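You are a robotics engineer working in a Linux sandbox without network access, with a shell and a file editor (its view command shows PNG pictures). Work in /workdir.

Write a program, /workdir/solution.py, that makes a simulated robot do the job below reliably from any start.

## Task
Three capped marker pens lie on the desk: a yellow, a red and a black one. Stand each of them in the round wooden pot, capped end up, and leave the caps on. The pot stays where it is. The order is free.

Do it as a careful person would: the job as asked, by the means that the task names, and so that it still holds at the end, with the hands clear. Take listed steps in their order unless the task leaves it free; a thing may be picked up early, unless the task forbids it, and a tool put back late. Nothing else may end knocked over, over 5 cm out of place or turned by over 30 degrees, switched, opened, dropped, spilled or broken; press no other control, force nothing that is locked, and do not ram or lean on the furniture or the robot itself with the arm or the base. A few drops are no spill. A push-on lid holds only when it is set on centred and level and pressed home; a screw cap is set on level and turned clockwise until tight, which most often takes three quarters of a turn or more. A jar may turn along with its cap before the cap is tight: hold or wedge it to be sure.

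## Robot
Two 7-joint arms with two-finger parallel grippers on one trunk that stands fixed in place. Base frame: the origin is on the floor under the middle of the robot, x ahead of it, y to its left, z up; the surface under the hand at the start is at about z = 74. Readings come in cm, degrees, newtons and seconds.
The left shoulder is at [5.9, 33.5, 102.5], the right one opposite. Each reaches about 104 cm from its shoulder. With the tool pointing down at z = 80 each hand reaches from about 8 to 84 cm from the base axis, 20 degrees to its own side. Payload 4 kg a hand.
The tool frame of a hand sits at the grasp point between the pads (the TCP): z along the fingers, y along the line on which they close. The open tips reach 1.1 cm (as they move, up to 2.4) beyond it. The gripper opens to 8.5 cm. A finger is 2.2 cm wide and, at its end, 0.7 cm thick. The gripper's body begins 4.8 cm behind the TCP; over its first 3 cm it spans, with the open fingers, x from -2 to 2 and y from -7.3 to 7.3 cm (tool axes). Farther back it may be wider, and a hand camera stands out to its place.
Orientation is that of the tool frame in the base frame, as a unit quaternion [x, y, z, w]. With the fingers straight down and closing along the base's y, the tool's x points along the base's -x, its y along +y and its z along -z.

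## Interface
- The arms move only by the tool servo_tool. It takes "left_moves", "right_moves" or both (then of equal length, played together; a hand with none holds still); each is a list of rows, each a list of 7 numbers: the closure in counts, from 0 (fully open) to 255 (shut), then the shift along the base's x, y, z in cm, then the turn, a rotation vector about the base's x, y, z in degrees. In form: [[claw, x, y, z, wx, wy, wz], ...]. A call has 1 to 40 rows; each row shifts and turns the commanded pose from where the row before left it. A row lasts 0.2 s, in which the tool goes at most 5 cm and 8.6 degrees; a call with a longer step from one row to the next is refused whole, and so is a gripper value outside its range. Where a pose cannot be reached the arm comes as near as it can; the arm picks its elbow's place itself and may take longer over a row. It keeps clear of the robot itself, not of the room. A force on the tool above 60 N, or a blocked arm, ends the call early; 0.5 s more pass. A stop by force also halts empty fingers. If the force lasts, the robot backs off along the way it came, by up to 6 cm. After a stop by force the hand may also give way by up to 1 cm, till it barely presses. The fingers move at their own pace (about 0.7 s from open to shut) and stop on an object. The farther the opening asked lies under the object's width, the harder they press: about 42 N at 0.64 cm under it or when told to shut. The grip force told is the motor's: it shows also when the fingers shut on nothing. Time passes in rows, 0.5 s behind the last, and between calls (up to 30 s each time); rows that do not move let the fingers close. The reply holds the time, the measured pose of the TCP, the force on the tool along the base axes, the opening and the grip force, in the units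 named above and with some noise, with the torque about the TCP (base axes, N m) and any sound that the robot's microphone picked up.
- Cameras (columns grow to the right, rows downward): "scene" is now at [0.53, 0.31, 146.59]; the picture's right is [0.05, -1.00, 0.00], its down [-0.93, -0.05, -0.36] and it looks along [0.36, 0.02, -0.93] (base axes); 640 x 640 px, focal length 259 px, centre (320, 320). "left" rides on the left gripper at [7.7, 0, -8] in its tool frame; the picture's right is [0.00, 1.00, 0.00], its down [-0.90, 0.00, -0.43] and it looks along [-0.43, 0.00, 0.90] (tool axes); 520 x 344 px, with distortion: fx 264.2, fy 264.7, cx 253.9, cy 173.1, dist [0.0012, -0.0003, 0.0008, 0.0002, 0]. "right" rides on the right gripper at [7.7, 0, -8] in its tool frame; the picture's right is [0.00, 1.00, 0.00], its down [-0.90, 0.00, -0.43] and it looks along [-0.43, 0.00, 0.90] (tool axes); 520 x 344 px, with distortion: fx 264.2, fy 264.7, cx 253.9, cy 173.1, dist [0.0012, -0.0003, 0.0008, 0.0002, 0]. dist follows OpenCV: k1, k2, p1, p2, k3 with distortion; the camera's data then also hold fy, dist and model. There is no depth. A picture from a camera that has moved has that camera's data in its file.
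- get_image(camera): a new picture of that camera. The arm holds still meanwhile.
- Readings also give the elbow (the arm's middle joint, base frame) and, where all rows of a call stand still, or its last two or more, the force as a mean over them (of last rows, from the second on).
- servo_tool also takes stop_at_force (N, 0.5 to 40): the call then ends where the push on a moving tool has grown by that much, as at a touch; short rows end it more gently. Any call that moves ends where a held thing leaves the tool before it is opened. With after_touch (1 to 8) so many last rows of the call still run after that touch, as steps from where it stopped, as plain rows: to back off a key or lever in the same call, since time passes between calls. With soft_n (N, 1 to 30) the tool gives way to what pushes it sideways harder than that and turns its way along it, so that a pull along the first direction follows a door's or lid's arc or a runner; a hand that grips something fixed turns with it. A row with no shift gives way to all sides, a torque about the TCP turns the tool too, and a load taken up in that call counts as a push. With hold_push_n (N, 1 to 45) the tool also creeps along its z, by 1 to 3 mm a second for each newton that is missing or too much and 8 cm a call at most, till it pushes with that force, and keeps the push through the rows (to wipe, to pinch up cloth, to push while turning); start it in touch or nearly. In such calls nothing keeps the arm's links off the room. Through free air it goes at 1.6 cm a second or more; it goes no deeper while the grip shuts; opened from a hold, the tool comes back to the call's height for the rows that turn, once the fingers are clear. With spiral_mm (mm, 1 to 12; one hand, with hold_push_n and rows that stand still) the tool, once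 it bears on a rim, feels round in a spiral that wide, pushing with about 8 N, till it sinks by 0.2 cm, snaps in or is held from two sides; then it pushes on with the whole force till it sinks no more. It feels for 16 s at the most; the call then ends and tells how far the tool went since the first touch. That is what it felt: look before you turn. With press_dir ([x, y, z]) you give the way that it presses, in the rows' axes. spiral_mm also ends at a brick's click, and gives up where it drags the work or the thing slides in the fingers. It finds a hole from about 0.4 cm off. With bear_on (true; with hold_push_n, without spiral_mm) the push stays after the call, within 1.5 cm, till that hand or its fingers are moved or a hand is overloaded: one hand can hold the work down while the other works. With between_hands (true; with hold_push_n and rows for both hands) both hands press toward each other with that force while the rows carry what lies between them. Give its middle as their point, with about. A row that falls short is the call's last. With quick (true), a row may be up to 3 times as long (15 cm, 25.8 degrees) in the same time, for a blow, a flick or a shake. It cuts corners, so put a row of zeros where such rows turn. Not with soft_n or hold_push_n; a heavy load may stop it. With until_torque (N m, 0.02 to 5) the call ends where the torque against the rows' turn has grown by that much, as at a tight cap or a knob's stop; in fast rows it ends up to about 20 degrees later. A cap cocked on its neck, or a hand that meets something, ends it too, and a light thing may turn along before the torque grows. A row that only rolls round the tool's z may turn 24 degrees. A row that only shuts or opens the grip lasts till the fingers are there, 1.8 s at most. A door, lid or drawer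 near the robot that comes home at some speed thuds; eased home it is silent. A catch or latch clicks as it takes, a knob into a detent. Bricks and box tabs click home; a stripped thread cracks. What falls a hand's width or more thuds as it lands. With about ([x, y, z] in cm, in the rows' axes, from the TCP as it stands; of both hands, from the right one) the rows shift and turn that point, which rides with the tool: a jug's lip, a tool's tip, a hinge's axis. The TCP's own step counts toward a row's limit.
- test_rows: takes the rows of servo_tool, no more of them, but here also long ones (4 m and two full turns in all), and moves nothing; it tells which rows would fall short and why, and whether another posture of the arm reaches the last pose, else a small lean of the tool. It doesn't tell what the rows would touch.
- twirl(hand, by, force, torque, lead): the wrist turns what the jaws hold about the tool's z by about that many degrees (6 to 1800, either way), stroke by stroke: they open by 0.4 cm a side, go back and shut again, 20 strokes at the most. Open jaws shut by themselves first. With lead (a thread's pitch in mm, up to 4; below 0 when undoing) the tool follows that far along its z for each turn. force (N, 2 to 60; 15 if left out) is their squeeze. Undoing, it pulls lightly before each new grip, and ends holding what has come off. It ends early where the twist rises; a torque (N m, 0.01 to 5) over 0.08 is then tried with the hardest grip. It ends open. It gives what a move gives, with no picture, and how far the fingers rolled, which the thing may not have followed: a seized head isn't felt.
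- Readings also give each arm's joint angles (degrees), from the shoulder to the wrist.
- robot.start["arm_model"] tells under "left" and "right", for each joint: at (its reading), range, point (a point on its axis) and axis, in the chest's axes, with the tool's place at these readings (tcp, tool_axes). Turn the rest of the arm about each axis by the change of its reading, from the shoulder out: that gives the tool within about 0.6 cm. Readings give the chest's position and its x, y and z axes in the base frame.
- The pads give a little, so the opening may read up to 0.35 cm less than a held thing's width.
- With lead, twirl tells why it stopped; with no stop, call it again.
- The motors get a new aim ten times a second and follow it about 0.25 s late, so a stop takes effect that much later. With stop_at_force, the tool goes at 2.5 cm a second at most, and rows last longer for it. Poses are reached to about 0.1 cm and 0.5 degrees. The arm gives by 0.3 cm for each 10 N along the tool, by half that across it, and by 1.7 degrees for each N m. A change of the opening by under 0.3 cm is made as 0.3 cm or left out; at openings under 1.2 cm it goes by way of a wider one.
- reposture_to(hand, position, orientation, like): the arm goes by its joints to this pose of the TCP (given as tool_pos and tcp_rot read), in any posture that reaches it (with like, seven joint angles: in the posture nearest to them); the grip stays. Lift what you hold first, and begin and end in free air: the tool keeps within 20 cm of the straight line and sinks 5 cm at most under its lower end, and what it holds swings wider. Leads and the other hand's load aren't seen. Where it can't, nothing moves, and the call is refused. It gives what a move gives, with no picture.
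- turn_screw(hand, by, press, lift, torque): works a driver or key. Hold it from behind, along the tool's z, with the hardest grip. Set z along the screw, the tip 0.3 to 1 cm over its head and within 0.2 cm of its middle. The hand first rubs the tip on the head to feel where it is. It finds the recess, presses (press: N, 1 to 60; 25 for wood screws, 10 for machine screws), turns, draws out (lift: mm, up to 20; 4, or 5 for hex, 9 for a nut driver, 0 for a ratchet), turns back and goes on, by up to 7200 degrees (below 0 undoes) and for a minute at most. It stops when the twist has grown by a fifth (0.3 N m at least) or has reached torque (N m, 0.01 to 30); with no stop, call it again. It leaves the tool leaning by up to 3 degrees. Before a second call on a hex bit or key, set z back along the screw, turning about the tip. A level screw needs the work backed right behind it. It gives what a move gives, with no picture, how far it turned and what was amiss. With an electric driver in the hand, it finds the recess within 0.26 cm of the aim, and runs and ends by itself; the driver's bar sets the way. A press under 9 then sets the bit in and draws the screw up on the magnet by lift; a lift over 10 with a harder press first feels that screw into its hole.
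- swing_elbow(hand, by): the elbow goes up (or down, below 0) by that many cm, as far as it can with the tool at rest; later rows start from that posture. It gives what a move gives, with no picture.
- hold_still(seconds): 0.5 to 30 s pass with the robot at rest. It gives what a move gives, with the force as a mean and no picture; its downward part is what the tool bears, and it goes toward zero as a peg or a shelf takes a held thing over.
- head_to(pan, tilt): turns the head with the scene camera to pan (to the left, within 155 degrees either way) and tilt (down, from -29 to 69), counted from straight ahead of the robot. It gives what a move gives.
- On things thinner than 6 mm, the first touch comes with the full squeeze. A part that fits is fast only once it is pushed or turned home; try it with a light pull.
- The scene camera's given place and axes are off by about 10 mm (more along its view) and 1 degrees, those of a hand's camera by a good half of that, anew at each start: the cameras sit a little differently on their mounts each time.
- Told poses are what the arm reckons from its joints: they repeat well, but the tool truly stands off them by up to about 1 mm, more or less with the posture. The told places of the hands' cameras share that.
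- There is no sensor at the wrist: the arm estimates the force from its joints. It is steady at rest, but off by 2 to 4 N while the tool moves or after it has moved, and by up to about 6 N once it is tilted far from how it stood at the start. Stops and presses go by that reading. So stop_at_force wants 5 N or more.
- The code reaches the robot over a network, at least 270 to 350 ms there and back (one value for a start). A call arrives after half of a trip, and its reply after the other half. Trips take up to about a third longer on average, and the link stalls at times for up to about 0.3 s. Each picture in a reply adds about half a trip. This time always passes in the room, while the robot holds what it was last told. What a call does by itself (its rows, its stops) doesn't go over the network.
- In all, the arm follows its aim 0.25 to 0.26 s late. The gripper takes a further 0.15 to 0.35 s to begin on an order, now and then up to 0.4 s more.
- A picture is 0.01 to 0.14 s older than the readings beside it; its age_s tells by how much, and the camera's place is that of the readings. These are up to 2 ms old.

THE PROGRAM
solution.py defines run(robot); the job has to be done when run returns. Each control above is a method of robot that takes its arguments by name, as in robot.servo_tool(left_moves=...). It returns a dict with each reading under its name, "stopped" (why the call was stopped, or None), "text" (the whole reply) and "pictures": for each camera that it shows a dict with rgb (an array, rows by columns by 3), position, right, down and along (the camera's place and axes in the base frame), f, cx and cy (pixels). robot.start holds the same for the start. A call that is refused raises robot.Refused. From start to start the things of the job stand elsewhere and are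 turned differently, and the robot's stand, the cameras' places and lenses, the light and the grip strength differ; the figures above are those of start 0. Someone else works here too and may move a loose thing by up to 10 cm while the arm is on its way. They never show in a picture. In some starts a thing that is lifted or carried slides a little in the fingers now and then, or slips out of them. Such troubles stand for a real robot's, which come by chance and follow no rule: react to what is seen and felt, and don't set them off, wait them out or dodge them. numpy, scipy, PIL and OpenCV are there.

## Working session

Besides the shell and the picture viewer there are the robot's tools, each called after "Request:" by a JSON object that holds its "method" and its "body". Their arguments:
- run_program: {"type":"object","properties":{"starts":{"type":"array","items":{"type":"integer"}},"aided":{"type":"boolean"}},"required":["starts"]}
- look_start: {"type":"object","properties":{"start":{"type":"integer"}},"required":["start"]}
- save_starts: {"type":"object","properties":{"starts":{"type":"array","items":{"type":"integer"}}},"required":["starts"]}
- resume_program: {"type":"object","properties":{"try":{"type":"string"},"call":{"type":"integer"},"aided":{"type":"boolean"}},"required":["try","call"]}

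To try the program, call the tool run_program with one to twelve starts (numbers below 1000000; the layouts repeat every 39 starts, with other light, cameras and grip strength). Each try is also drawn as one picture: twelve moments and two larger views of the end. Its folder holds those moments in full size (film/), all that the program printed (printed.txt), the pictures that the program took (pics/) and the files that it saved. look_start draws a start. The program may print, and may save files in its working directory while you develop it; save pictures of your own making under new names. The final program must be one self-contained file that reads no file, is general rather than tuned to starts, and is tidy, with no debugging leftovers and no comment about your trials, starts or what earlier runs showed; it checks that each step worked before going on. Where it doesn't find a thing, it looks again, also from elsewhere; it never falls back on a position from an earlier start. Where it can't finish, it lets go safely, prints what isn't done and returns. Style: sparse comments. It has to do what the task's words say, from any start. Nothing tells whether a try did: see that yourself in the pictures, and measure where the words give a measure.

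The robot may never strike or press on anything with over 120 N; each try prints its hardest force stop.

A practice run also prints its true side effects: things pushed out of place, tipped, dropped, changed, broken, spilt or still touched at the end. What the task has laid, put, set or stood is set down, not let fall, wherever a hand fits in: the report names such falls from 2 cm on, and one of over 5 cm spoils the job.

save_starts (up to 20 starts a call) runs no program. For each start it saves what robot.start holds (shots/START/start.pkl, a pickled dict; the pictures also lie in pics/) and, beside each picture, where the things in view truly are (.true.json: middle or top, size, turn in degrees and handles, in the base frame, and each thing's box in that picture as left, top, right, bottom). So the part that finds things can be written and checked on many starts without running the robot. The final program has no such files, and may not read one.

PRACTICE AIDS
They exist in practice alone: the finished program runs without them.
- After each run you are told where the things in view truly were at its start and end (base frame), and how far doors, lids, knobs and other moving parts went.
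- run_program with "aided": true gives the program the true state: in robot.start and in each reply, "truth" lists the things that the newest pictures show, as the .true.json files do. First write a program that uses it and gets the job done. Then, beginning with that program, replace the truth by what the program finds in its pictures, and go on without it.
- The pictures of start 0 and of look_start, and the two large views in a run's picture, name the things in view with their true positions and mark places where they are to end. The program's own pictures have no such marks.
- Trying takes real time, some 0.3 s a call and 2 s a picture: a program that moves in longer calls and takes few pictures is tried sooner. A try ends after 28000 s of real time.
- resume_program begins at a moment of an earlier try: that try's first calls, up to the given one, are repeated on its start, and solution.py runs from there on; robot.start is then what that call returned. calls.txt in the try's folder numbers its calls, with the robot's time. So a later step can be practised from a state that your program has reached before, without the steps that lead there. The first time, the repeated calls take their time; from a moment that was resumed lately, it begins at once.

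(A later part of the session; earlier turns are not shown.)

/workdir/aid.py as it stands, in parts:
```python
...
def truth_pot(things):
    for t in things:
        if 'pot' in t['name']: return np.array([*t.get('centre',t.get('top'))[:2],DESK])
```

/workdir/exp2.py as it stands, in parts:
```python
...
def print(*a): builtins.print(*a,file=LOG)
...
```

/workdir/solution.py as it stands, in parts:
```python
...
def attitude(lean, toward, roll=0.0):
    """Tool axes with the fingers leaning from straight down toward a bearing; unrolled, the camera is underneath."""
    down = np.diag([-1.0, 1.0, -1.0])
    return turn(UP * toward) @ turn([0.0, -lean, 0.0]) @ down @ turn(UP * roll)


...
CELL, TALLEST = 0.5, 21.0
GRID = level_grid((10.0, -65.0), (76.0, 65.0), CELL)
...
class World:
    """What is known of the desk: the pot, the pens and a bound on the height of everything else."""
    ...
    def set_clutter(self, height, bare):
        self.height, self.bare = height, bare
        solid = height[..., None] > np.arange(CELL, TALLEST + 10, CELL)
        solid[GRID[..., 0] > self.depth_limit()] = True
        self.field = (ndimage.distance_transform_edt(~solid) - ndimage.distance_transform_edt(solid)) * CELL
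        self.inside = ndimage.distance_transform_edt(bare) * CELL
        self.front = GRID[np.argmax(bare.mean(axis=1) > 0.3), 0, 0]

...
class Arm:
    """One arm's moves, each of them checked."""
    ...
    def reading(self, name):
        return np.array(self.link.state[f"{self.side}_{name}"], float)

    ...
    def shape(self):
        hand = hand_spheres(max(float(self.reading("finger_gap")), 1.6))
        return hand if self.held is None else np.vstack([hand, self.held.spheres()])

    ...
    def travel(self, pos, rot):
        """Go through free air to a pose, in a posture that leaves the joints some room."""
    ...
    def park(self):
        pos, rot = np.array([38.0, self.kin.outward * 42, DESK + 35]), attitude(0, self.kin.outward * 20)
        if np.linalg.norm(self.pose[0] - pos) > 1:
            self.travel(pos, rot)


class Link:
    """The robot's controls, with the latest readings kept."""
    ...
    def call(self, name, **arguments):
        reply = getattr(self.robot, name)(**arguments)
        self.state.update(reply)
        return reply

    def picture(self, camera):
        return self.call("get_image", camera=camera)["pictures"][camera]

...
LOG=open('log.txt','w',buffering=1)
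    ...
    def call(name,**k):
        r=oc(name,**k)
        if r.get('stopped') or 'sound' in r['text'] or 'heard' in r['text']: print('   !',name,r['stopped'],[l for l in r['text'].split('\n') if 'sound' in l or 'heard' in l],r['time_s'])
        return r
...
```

```bash
cd /workdir && cat aid.py exp2.py dev.py show.py t1.py
```

```text
import pickle
np.set_printoptions(precision=2,suppress=True,linewidth=200)
def truth_height(things):
    H=np.zeros(GRID.shape[:2])
    for t in things:
        if 'foot_top_z' in t and not any(w in t['name'] for w in('marker','pot','mat','screen')):
            d=(GRID-t['centre'])@turn(UP*t['yaw']); m=(abs(d[...,0])<t['size'][0]/2)&(abs(d[...,1])<t['size'][1]/2)
            if 'mouse' in t['name']: m=(d[...,0]/3.9)**2+(d[...,1]/6.2)**2<1
            h=t['foot_top_z'][1]-DESK
            if 'tablet' in t['name']: h=np.minimum(h,2+2.2*(GRID[...,0]-t['centre'][0]+5.5))
            H=np.where(m,np.maximum(H,h),H)
    bare=H==0
    for t in things:
        if 'mat' in t['name']:
            d=(GRID-t['centre'])@turn(UP*t['yaw']); bare&=~((abs(d[...,0])<11.5)&(abs(d[...,1])<8.5)); bare&=GRID[...,0]>t['centre'][0]-15.6
    return H,bare
def truth_pens(things):
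    B=[np.array(t['centre']) for t in things if t['name']=='marker pen']; C=[np.array(t['centre']) for t in things if t['name']=='marker cap']
    out=[]
    for b in B:
        c=min(C,key=lambda c:abs(np.linalg.norm(c-b)-5.9)+9*(np.linalg.norm(c-b)>6.5),default=None)
        if c is None or abs(np.linalg.norm(c-b)-5.9)>0.4: out.append(None); continue
        a=unit(c-b); out.append(Pen('?',b-6.1*a,a))
    return out
def truth_pot(things):
    for t in things:
        if 'pot' in t['name']: return np.array([*t.get('centre',t.get('top'))[:2],DESK])

LOG=open('log.txt','w',buffering=1)
import builtins
def print(*a): builtins.print(*a,file=LOG)
def run(robot):
    link=Link(robot); w=World(); arms=[Arm(link,w,s) for s in('right','left')]; arms[0].other,arms[1].other=arms[::-1]; arms[1].reluctance=3
    shots=[]; known={}
    oc=link.call
    def call(name,**k):
        r=oc(name,**k)
        if r.get('stopped') or 'sound' in r['text'] or 'heard' in r['text']: print('   !',name,r['stopped'],[l for l in r['text'].split('\n') if 'sound' in l or 'heard' in l],r['time_s'])
        return r
    link.call=call
    def shot(cam,tag=''):
        p=dict(link.picture(cam)); p['cam']=cam;p['tag']=tag; p['state']={k:v for k,v in link.state.items() if k not in('pictures','text','arm_model')}; shots.append(p); return link.state['truth']
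    def update(T,tag):
        pot=truth_pot(T)
        if pot is not None:
            if w.pot is not None and np.linalg.norm(pot-w.pot)>0.15: print('  POT MOVED',tag,w.pot,pot,link.state['time_s'])
            w.pot=pot
        P=[p for p in truth_pens(T) if p is not None]
        if not known:
            for c,b in zip(('black','red','yellow'),sorted([t['centre'] for t in T if t['name']=='marker pen'],key=lambda b:b[1])): known[c]=Pen(c,np.array([b[0],b[1]+6.1,PEN_Z]),heading(-90))
        else:
            hold=[a.held.from_frame(*a.pose) for a in arms if a.held is not None]
            for h in hold: known[h.colour]=h
            free=dict(known)
            while P and free:
                d,i,c=min((p.apart(k),i,c) for i,p in enumerate(P) for c,k in free.items()); p=P.pop(i); p.colour=c; known[c]=p; del free[c]
                if d>0.35 and not any(h.colour==c for h in hold): print('  PEN MOVED',tag,c,round(d,1),p.tail,p.axis,link.state['time_s'])
        w.lying={c:Pen(c,np.r_[p.tail[:2],PEN_Z],unit(p.axis*[1,1,0])) for c,p in known.items() if abs(p.axis[2])<0.3 and 73<p.middle[2]<76 and not any(a.held is not None and a.held.colour==c for a in arms)}
        w.potted={c:p for c,p in known.items() if np.linalg.norm((p.middle-w.pot)[:2])<4 and p.middle[2]<84 and not any(a.held is not None and a.held.colour==c for a in arms)}
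    def inhand(arm,tag):
        update(shot(arm.side,tag),tag); update(shot('scene',tag),tag); h=known[arm.held.colour].in_frame(*arm.pose)
        print('  in hand',tag,'tail',h.tail-arm.held.tail,'axis',h.axis-arm.held.axis,'gap',arm.reading('finger_gap'),arm.reading('grip_force'),link.state['time_s']); arm.held=h
    def pick(grip,pen):
        arm=grip.arm; pos,rot=grip.pose(pen,w); arm.other.park(); arm.fingers(APPROACH_GAP); arm.travel(pos+UP*HOVER,rot)
        update(shot(arm.side,'hover'),'hover'); update(shot('scene','hover'),'hover')
        if known[pen.colour].apart(pen)>0.5: raise Trouble('moved')
        arm.glide(pos+UP*1.0,rot,feel=10); arm.glide(pos,rot,step=0.25,feel=8)
        arm.fingers(0); print('  grip',arm.reading('finger_gap'),arm.reading('grip_force'),arm.pose[0]-pos,arm.reading('contact_force'))
        if not arm.holding: raise Trouble('missed')
        arm.held=pen.in_frame(*arm.pose); del w.lying[pen.colour]; shot(arm.side,'gripped')
    update(robot.start['truth'],'start')
    for a in arms: a.park()
    link.call('head_to',pan=0,tilt=58)
    try:
      for n in range(10):
        try:
            T=shot('scene','look'); update(T,'look')
            if n==0: w.set_clutter(*truth_height(T+robot.start['truth']))
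            if not w.lying: break
            plans=[]
            for c,pen in w.lying.items():
                sc=stand_costs(w,arms,c); g=plan_cap_grip(w,pen,sc); plans.append((g.cost if g else 99,c,g,sc))
            cost,c,g,sc=min(plans,key=lambda p:p[0]); pen=w.lying[c]
            if g is None or cost>12:
                g,place=plan_shift(w,pen,plan_body_grips(w,pen,arms),sc); arm=g.arm
                print('shift',c,arm.side,g.hold,g.flip,place.middle-pen.middle,bearing(place.axis).round(),link.state['time_s'])
                pick(g,pen); arm.glide(arm.pose[0]+UP*1.5)
                pos,rot=g.pose(place,w); arm.glide(pos+UP*1.5,rot); arm.glide(pos,rot,step=0.25,feel=6); known[c]=place
                arm.held=None; arm.fingers(APPROACH_GAP); arm.glide(pos+UP*HOVER); continue
            arm=g.arm; print('take',c,arm.side,g.slant,round(cost,1),link.state['time_s'])
            pick(g,pen); arm.glide(arm.pose[0]+UP*1.5); arm.glide(arm.pose[0]+UP*2+[max(0,w.front+8-pen.middle[0]),0,0]); inhand(arm,'lifted')
            s=plan_stands(w,arm,arm.held)[0]; pos,rot=s.pose(arm.held,w.pot); print('  stand',s)
            arm.travel(pos+s.waiting(),rot); inhand(arm,'beside')
            pos,rot=s.pose(arm.held,w.pot); arm.travel(pos+UP*s.entry(w),rot); inhand(arm,'above')
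            pos,rot=s.pose(arm.held,w.pot); arm.glide(pos+UP*s.entry(w),rot)
            t=arm.glide(pos+UP*1.0,rot,step=0.5,feel=7); t2=arm.glide(pos-UP*0.8,rot,step=0.1,feel=5)
            print('  touch',t,t2,arm.pose[0]-pos,arm.reading('contact_force')); inhand(arm,'down')
            arm.held=None; arm.fingers(RELEASE_GAP); arm.glide(arm.pose[0]-rot[:,2]*4+UP*2,step=1)
            update(shot(arm.side,'left'),'released'); arm.glide(arm.pose[0]+UP*5)
            print('  result',[(c,(p.tail-w.pot).round(1),np.degrees(np.arccos(p.axis[2])).round(),bearing(p.axis).round()) for c,p in w.potted.items()])
        except Trouble as e:
            print('TROUBLE',e,link.state['time_s'],[a.pose[0] for a in arms])
            for a in arms:
                if a.held is not None: raise
                if a.pose[0][2]<90: a.fingers(APPROACH_GAP); a.glide(a.pose[0]+UP*5)
                a.park()
      for a in arms: a.park()
      update(shot('scene','end'),'end')
    finally: pickle.dump(shots,open('shots.pkl','wb'))
import glob,pickle,time,sys
for f in sorted(glob.glob('/workdir/src/[a-y]_*.py')): exec(compile(open(f).read(),f,'exec'))
from show import sheet
np.set_printoptions(precision=2,suppress=True,linewidth=200)
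import pickle,cv2,numpy as np,sys
def sheet(ims,cols,fn,scale=1):
    h=max(i.shape[0] for i in ims);w=max(i.shape[1] for i in ims)
    ims=[np.pad(i,((0,h-i.shape[0]),(0,w-i.shape[1]),(0,0))) for i in ims]
    while len(ims)%cols: ims.append(np.zeros_like(ims[0]))
    m=np.vstack([np.hstack(ims[i:i+cols]) for i in range(0,len(ims),cols)])
    cv2.imwrite(fn,cv2.resize(m,None,fx=scale,fy=scale,interpolation=cv2.INTER_CUBIC if scale>1 else cv2.INTER_AREA)[:,:,::-1])
if __name__=='__main__':
    S=pickle.load(open(sys.argv[1]+'/shots.pkl','rb'))
    idx=eval(sys.argv[2]) if len(sys.argv)>2 else range(len(S))
    ims=[]
    for i in idx:
        im=S[i]['rgb'].copy(); cv2.putText(im,f"{i} {S[i].get('tag','')}",(5,20),0,0.6,(0,255,0),2); ims.append(im)
    sheet(ims,int(sys.argv[3]) if len(sys.argv)>3 else 3,'v/a.png',float(sys.argv[4]) if len(sys.argv)>4 else 1)
exec(open('dev.py').read())
S=pickle.load(open('runs/005_start16/shots.pkl','rb'))
sift=cv2.SIFT_create(contrastThreshold=0.015)
def feats(v):
    g=cv2.cvtColor(v.rgb,cv2.COLOR_RGB2GRAY); m=np.ones_like(g); m[215:,:170]=0;m[215:,330:]=0
    k,d=sift.detectAndCompute(g,m); return np.array([x.pt for x in k])-0.25,np.sqrt(d/d.sum(1,keepdims=True))
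for cam,sel in [('right',range(1,9)),('right',range(1,7)),('right',[1,2,3,4,7]),('left',range(9,14))]:
    V=[View(S[i],cam) for i in sel]; F=[feats(v) for v in V]; M=[]
    for i in range(len(V)):
        for j in range(i):
            mm=cv2.BFMatcher().knnMatch(F[i][1],F[j][1],k=2)
            g=np.array([(a.queryIdx,a.trainIdx) for a,b in mm if a.distance<0.8*b.distance]).reshape(-1,2)
            a,b=F[i][0][g[:,0]],F[j][0][g[:,1]]
            P,e=meet(V[i].pos,V[i].rays(a),V[j].pos,V[j].rays(b)); ok=(abs(e)<0.04)&(P[:,2]>68)&(P[:,2]<98)
            if ok.any(): M.append((i,j,a[ok],b[ok]))
    def res(m,pts=False):
        for v in V: v.place(m)
        r=[meet(V[i].pos,V[i].rays(a),V[j].pos,V[j].rays(b)) for i,j,a,b in M]
        if pts: return np.vstack([x[0] for x in r])
        return np.r_[np.concatenate([x[1] for x in r])*264,m/0.6*0.3]
    m=np.zeros(6)
    for sc in(3,1,0.5): o=least_squares(res,m,loss='cauchy',f_scale=sc); m=o.x
    r=o.fun[:-6];P=res(m,True);ok=abs(r)<1
    z=P[ok,2]; z=z[abs(z-74.1)<1]
    print(cam,len(r),ok.sum(),'mount',m,'sd',0.4*np.sqrt(np.diag(np.linalg.inv(o.jac.T@o.jac))),'med',np.median(abs(r)).round(2),'z',len(z),np.percentile(z,[25,50,75]))
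```

```bash
cd /workdir && python3 - <<'E'
import pickle
S=pickle.load(open('runs/008_start0/shots.pkl','rb'))
print([(i,s['cam'],s['tag']) for i,s in enumerate(S)])
print(S[0].keys())
E
python3 show.py runs/008_start0 "[0]" 1 1.8; nproc; free -g
```

```text
[(0, 'scene', 'look'), (1, 'right', 'hover'), (2, 'scene', 'hover'), (3, 'right', 'gripped'), (4, 'right', 'lifted'), (5, 'scene', 'lifted'), (6, 'right', 'beside'), (7, 'scene', 'beside'), (8, 'right', 'above'), (9, 'scene', 'above'), (10, 'right', 'down'), (11, 'scene', 'down'), (12, 'right', 'left'), (13, 'scene', 'look'), (14, 'right', 'hover'), (15, 'scene', 'hover'), (16, 'right', 'gripped'), (17, 'scene', 'look'), (18, 'right', 'hover'), (19, 'scene', 'hover'), (20, 'right', 'gripped'), (21, 'right', 'lifted'), (22, 'scene', 'lifted'), (23, 'right', 'beside'), (24, 'scene', 'beside'), (25, 'right', 'above'), (26, 'scene', 'above'), (27, 'right', 'down'), (28, 'scene', 'down'), (29, 'right', 'left'), (30, 'scene', 'look'), (31, 'right', 'hover'), (32, 'scene', 'hover'), (33, 'right', 'gripped'), (34, 'scene', 'look'), (35, 'right', 'hover'), (36, 'scene', 'hover'), (37, 'right', 'gripped'), (38, 'right', 'lifted'), (39, 'scene', 'lifted'), (40, 'right', 'beside'), (41, 'scene', 'beside'), (42, 'right', 'above'), (43, 'scene', 'above'), (44, 'right', 'down'), (45, 'scene', 'down'), (46, 'right', 'left'), (47, 'scene', 'look'), (48, 'scene', 'end')]
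dict_keys(['position', 'right', 'down', 'along', 'f', 'cx', 'cy', 'age_s', 'rgb', 'cam', 'tag', 'state'])
2
               total        used        free      shared  buff/cache   available
Mem:               3           0           2           0           0           3
Swap:              0           0           0
```

View /workdir/v/a.png

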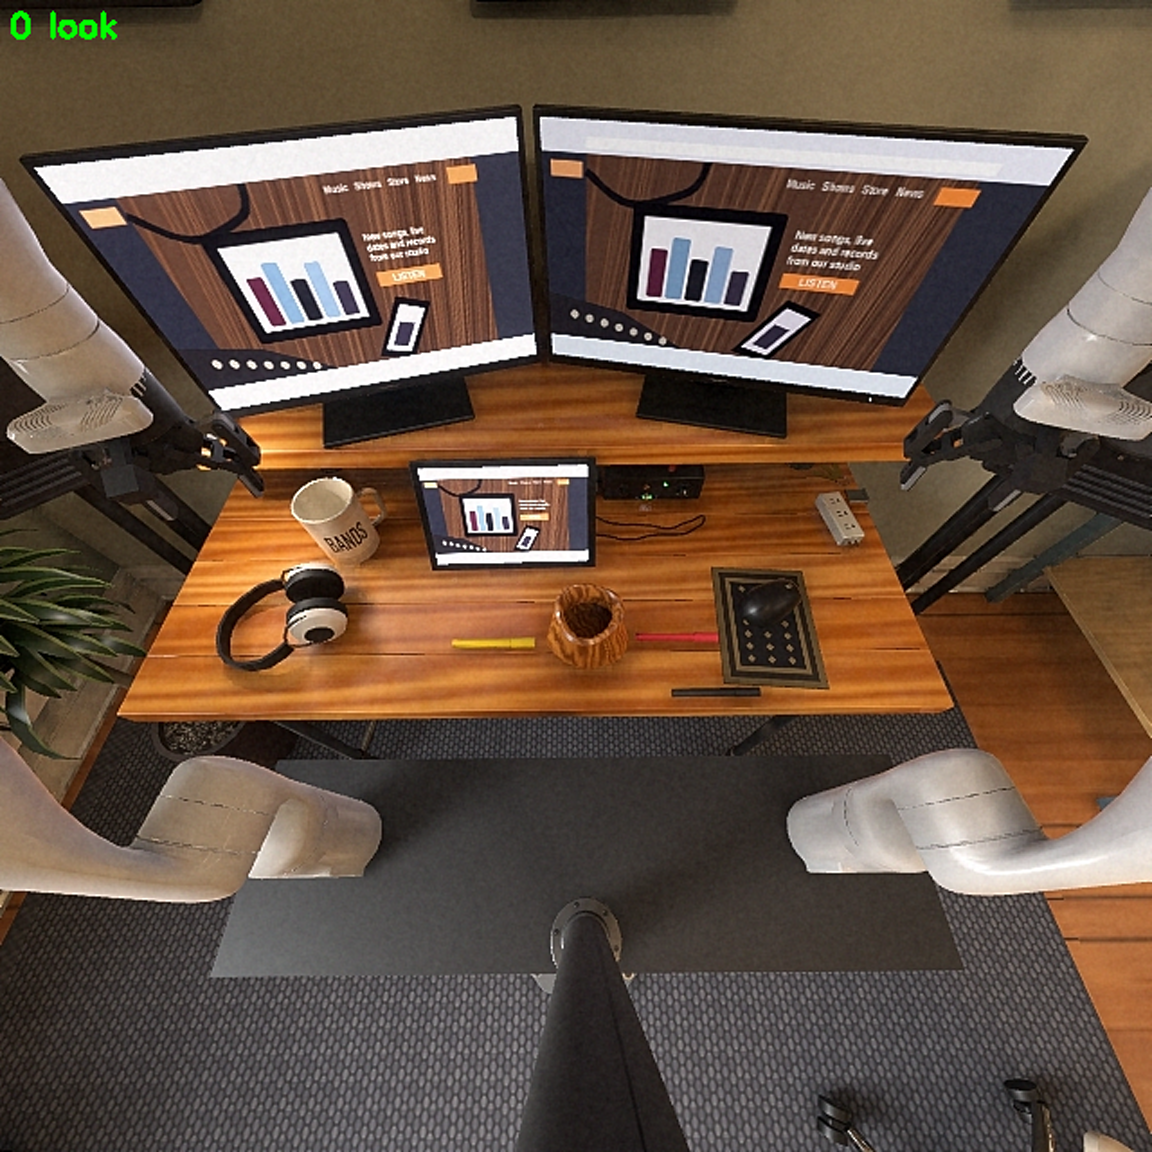

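```bash
cd /workdir && python3 show.py runs/008_start0 "[1,3,4,6,8,10,12,35,40,42,44,46]" 3 1; cp v/a.png v/b.png; python3 show.py runs/005_start16 "range(1,13)" 3 1
```

```text
(no output)
```

View /workdir/v/b.png

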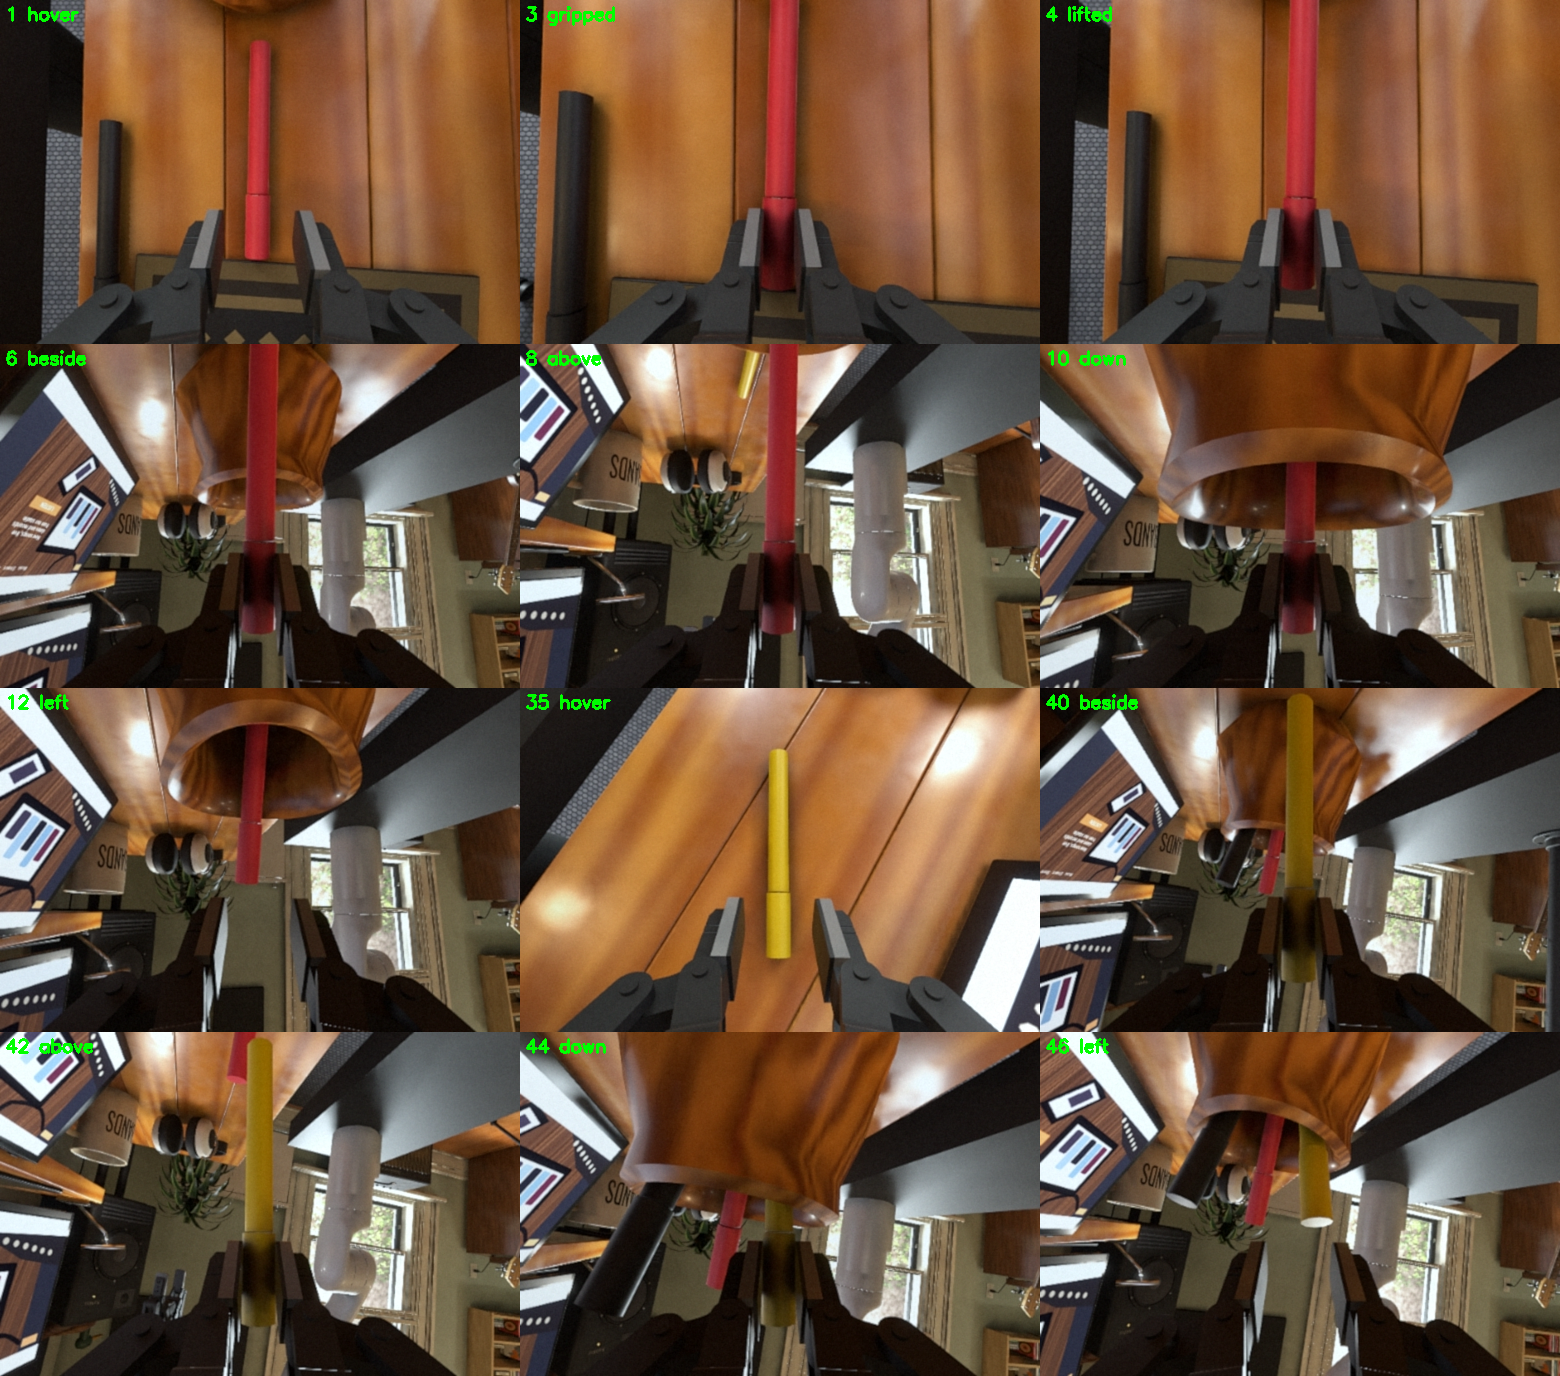

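View /workdir/v/a.png

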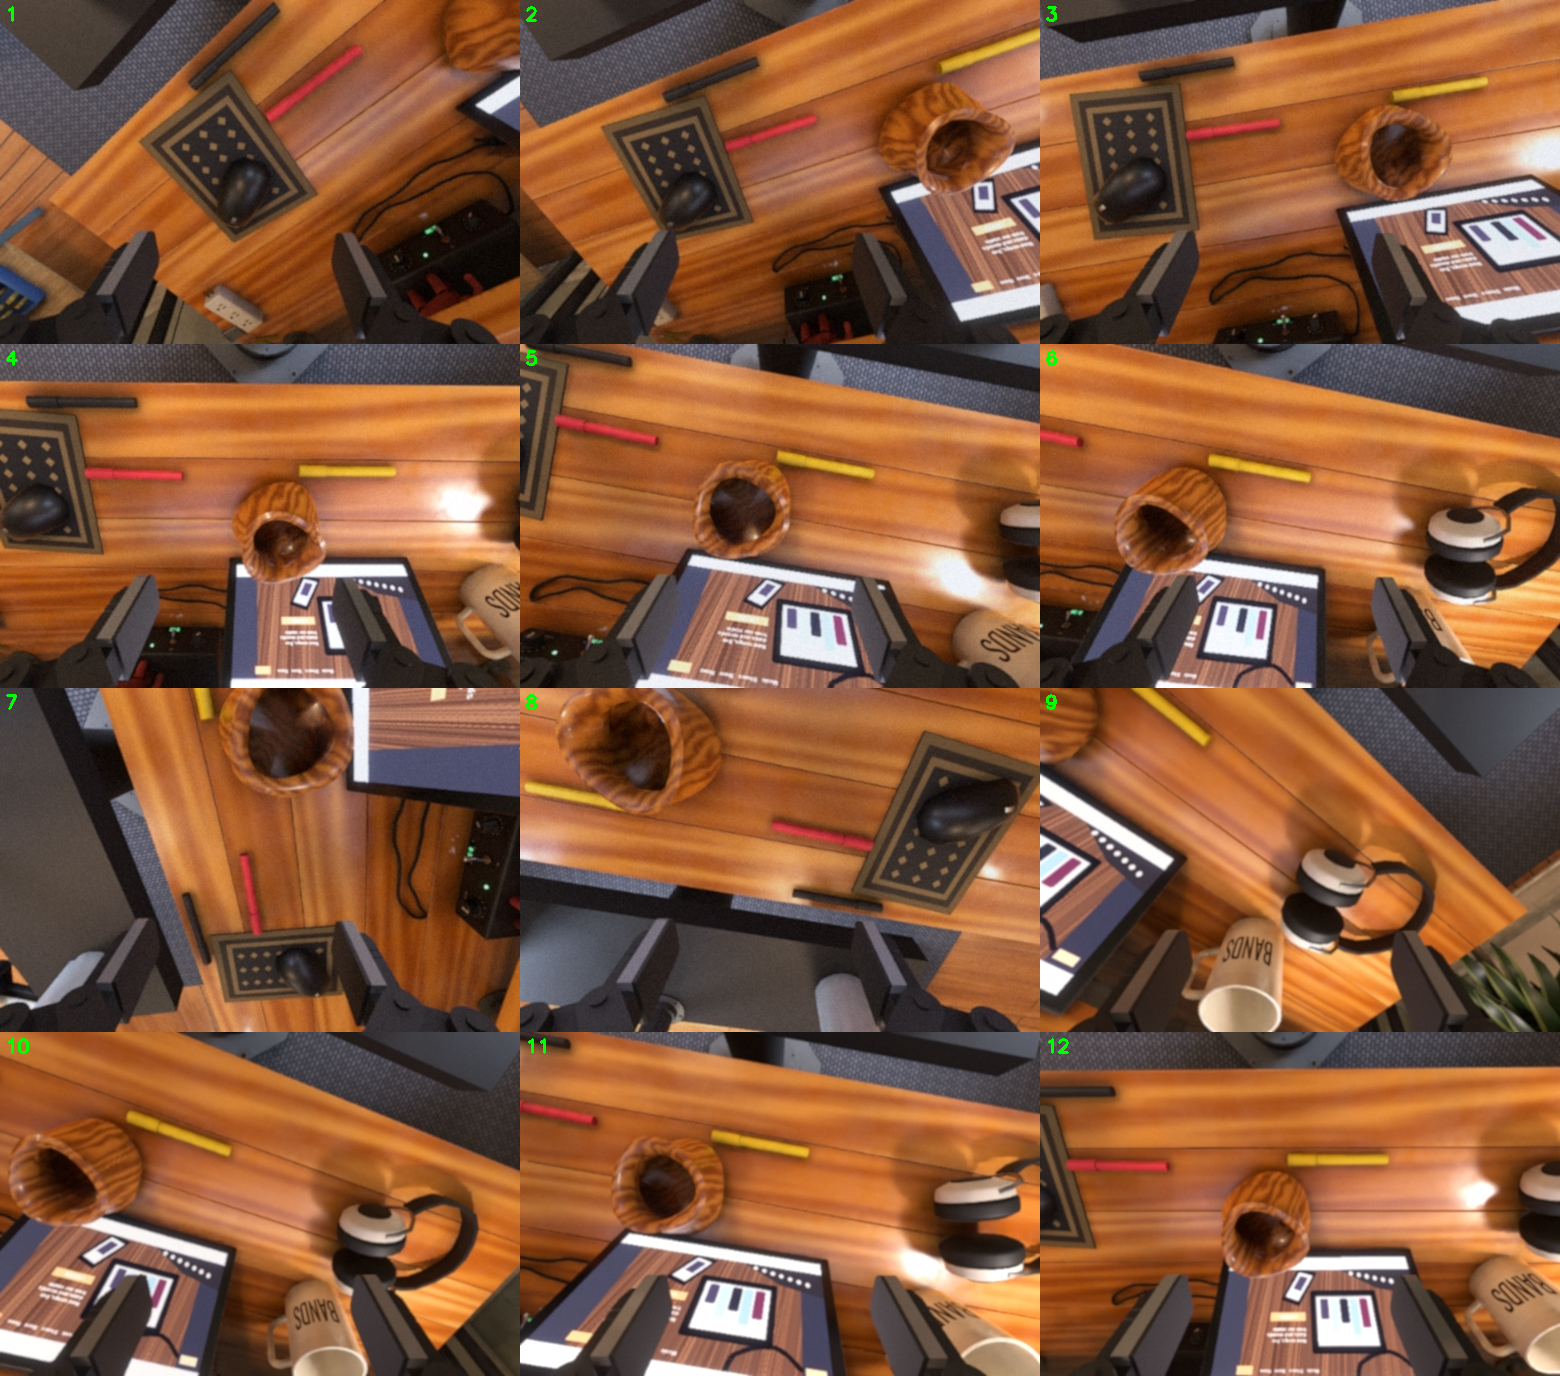

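```bash
cd /workdir && cat > exp3.py <<'E'

SURVEY = [(34,30,102,0,40),(36,14,100,0,165),(38,8,100,0,100),(41,18,104,-20,10),(33,6,104,0,0),(41,-4,102,-20,-10),(33,-16,102,0,-10),(36,-6,102,0,-65)]
def run(robot):
    link=Link(robot); w=World(); arms=[Arm(link,w,s) for s in('right','left')]; arms[0].other,arms[1].other=arms[::-1]
    w.set_clutter(np.full(GRID.shape[:2],TALLEST),np.ones(GRID.shape[:2],bool))
    shots=[]; LOG=open('log.txt','w',buffering=1)
    def shot(cam,tag=''):
        p=dict(link.picture(cam)); p['cam']=cam;p['tag']=tag; p['state']={k:v for k,v in link.state.items() if k not in('pictures','text')}; shots.append(p); return link.state['truth']
    try:
        for a in arms: a.park()
        link.call('head_to',pan=0,tilt=58)
        pot=truth_pot(shot('scene','look')); a=arms[0]; o=a.kin.outward
        for x,y,z,lean,tw in SURVEY:
            try: a.travel(np.array([x,o*y,z],float),attitude(lean,o*tw)); shot(a.side,'survey'); print(x,y,link.state['time_s'],a.reading('joint angles'),file=LOG)
            except Trouble as e: print(x,y,e,file=LOG)
        rot=attitude(-10,75); cam=pot+[0.4,-0.3,34]
        a.travel(cam-rot@[7.7,0,-8],rot); shot(a.side,'top'); print(link.state['time_s'],file=LOG)
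    finally: pickle.dump(shots,open('shots.pkl','wb'))
E
cat src/[a-h]_*.py aid.py exp3.py > solution.py
```

```text
(no output)
```

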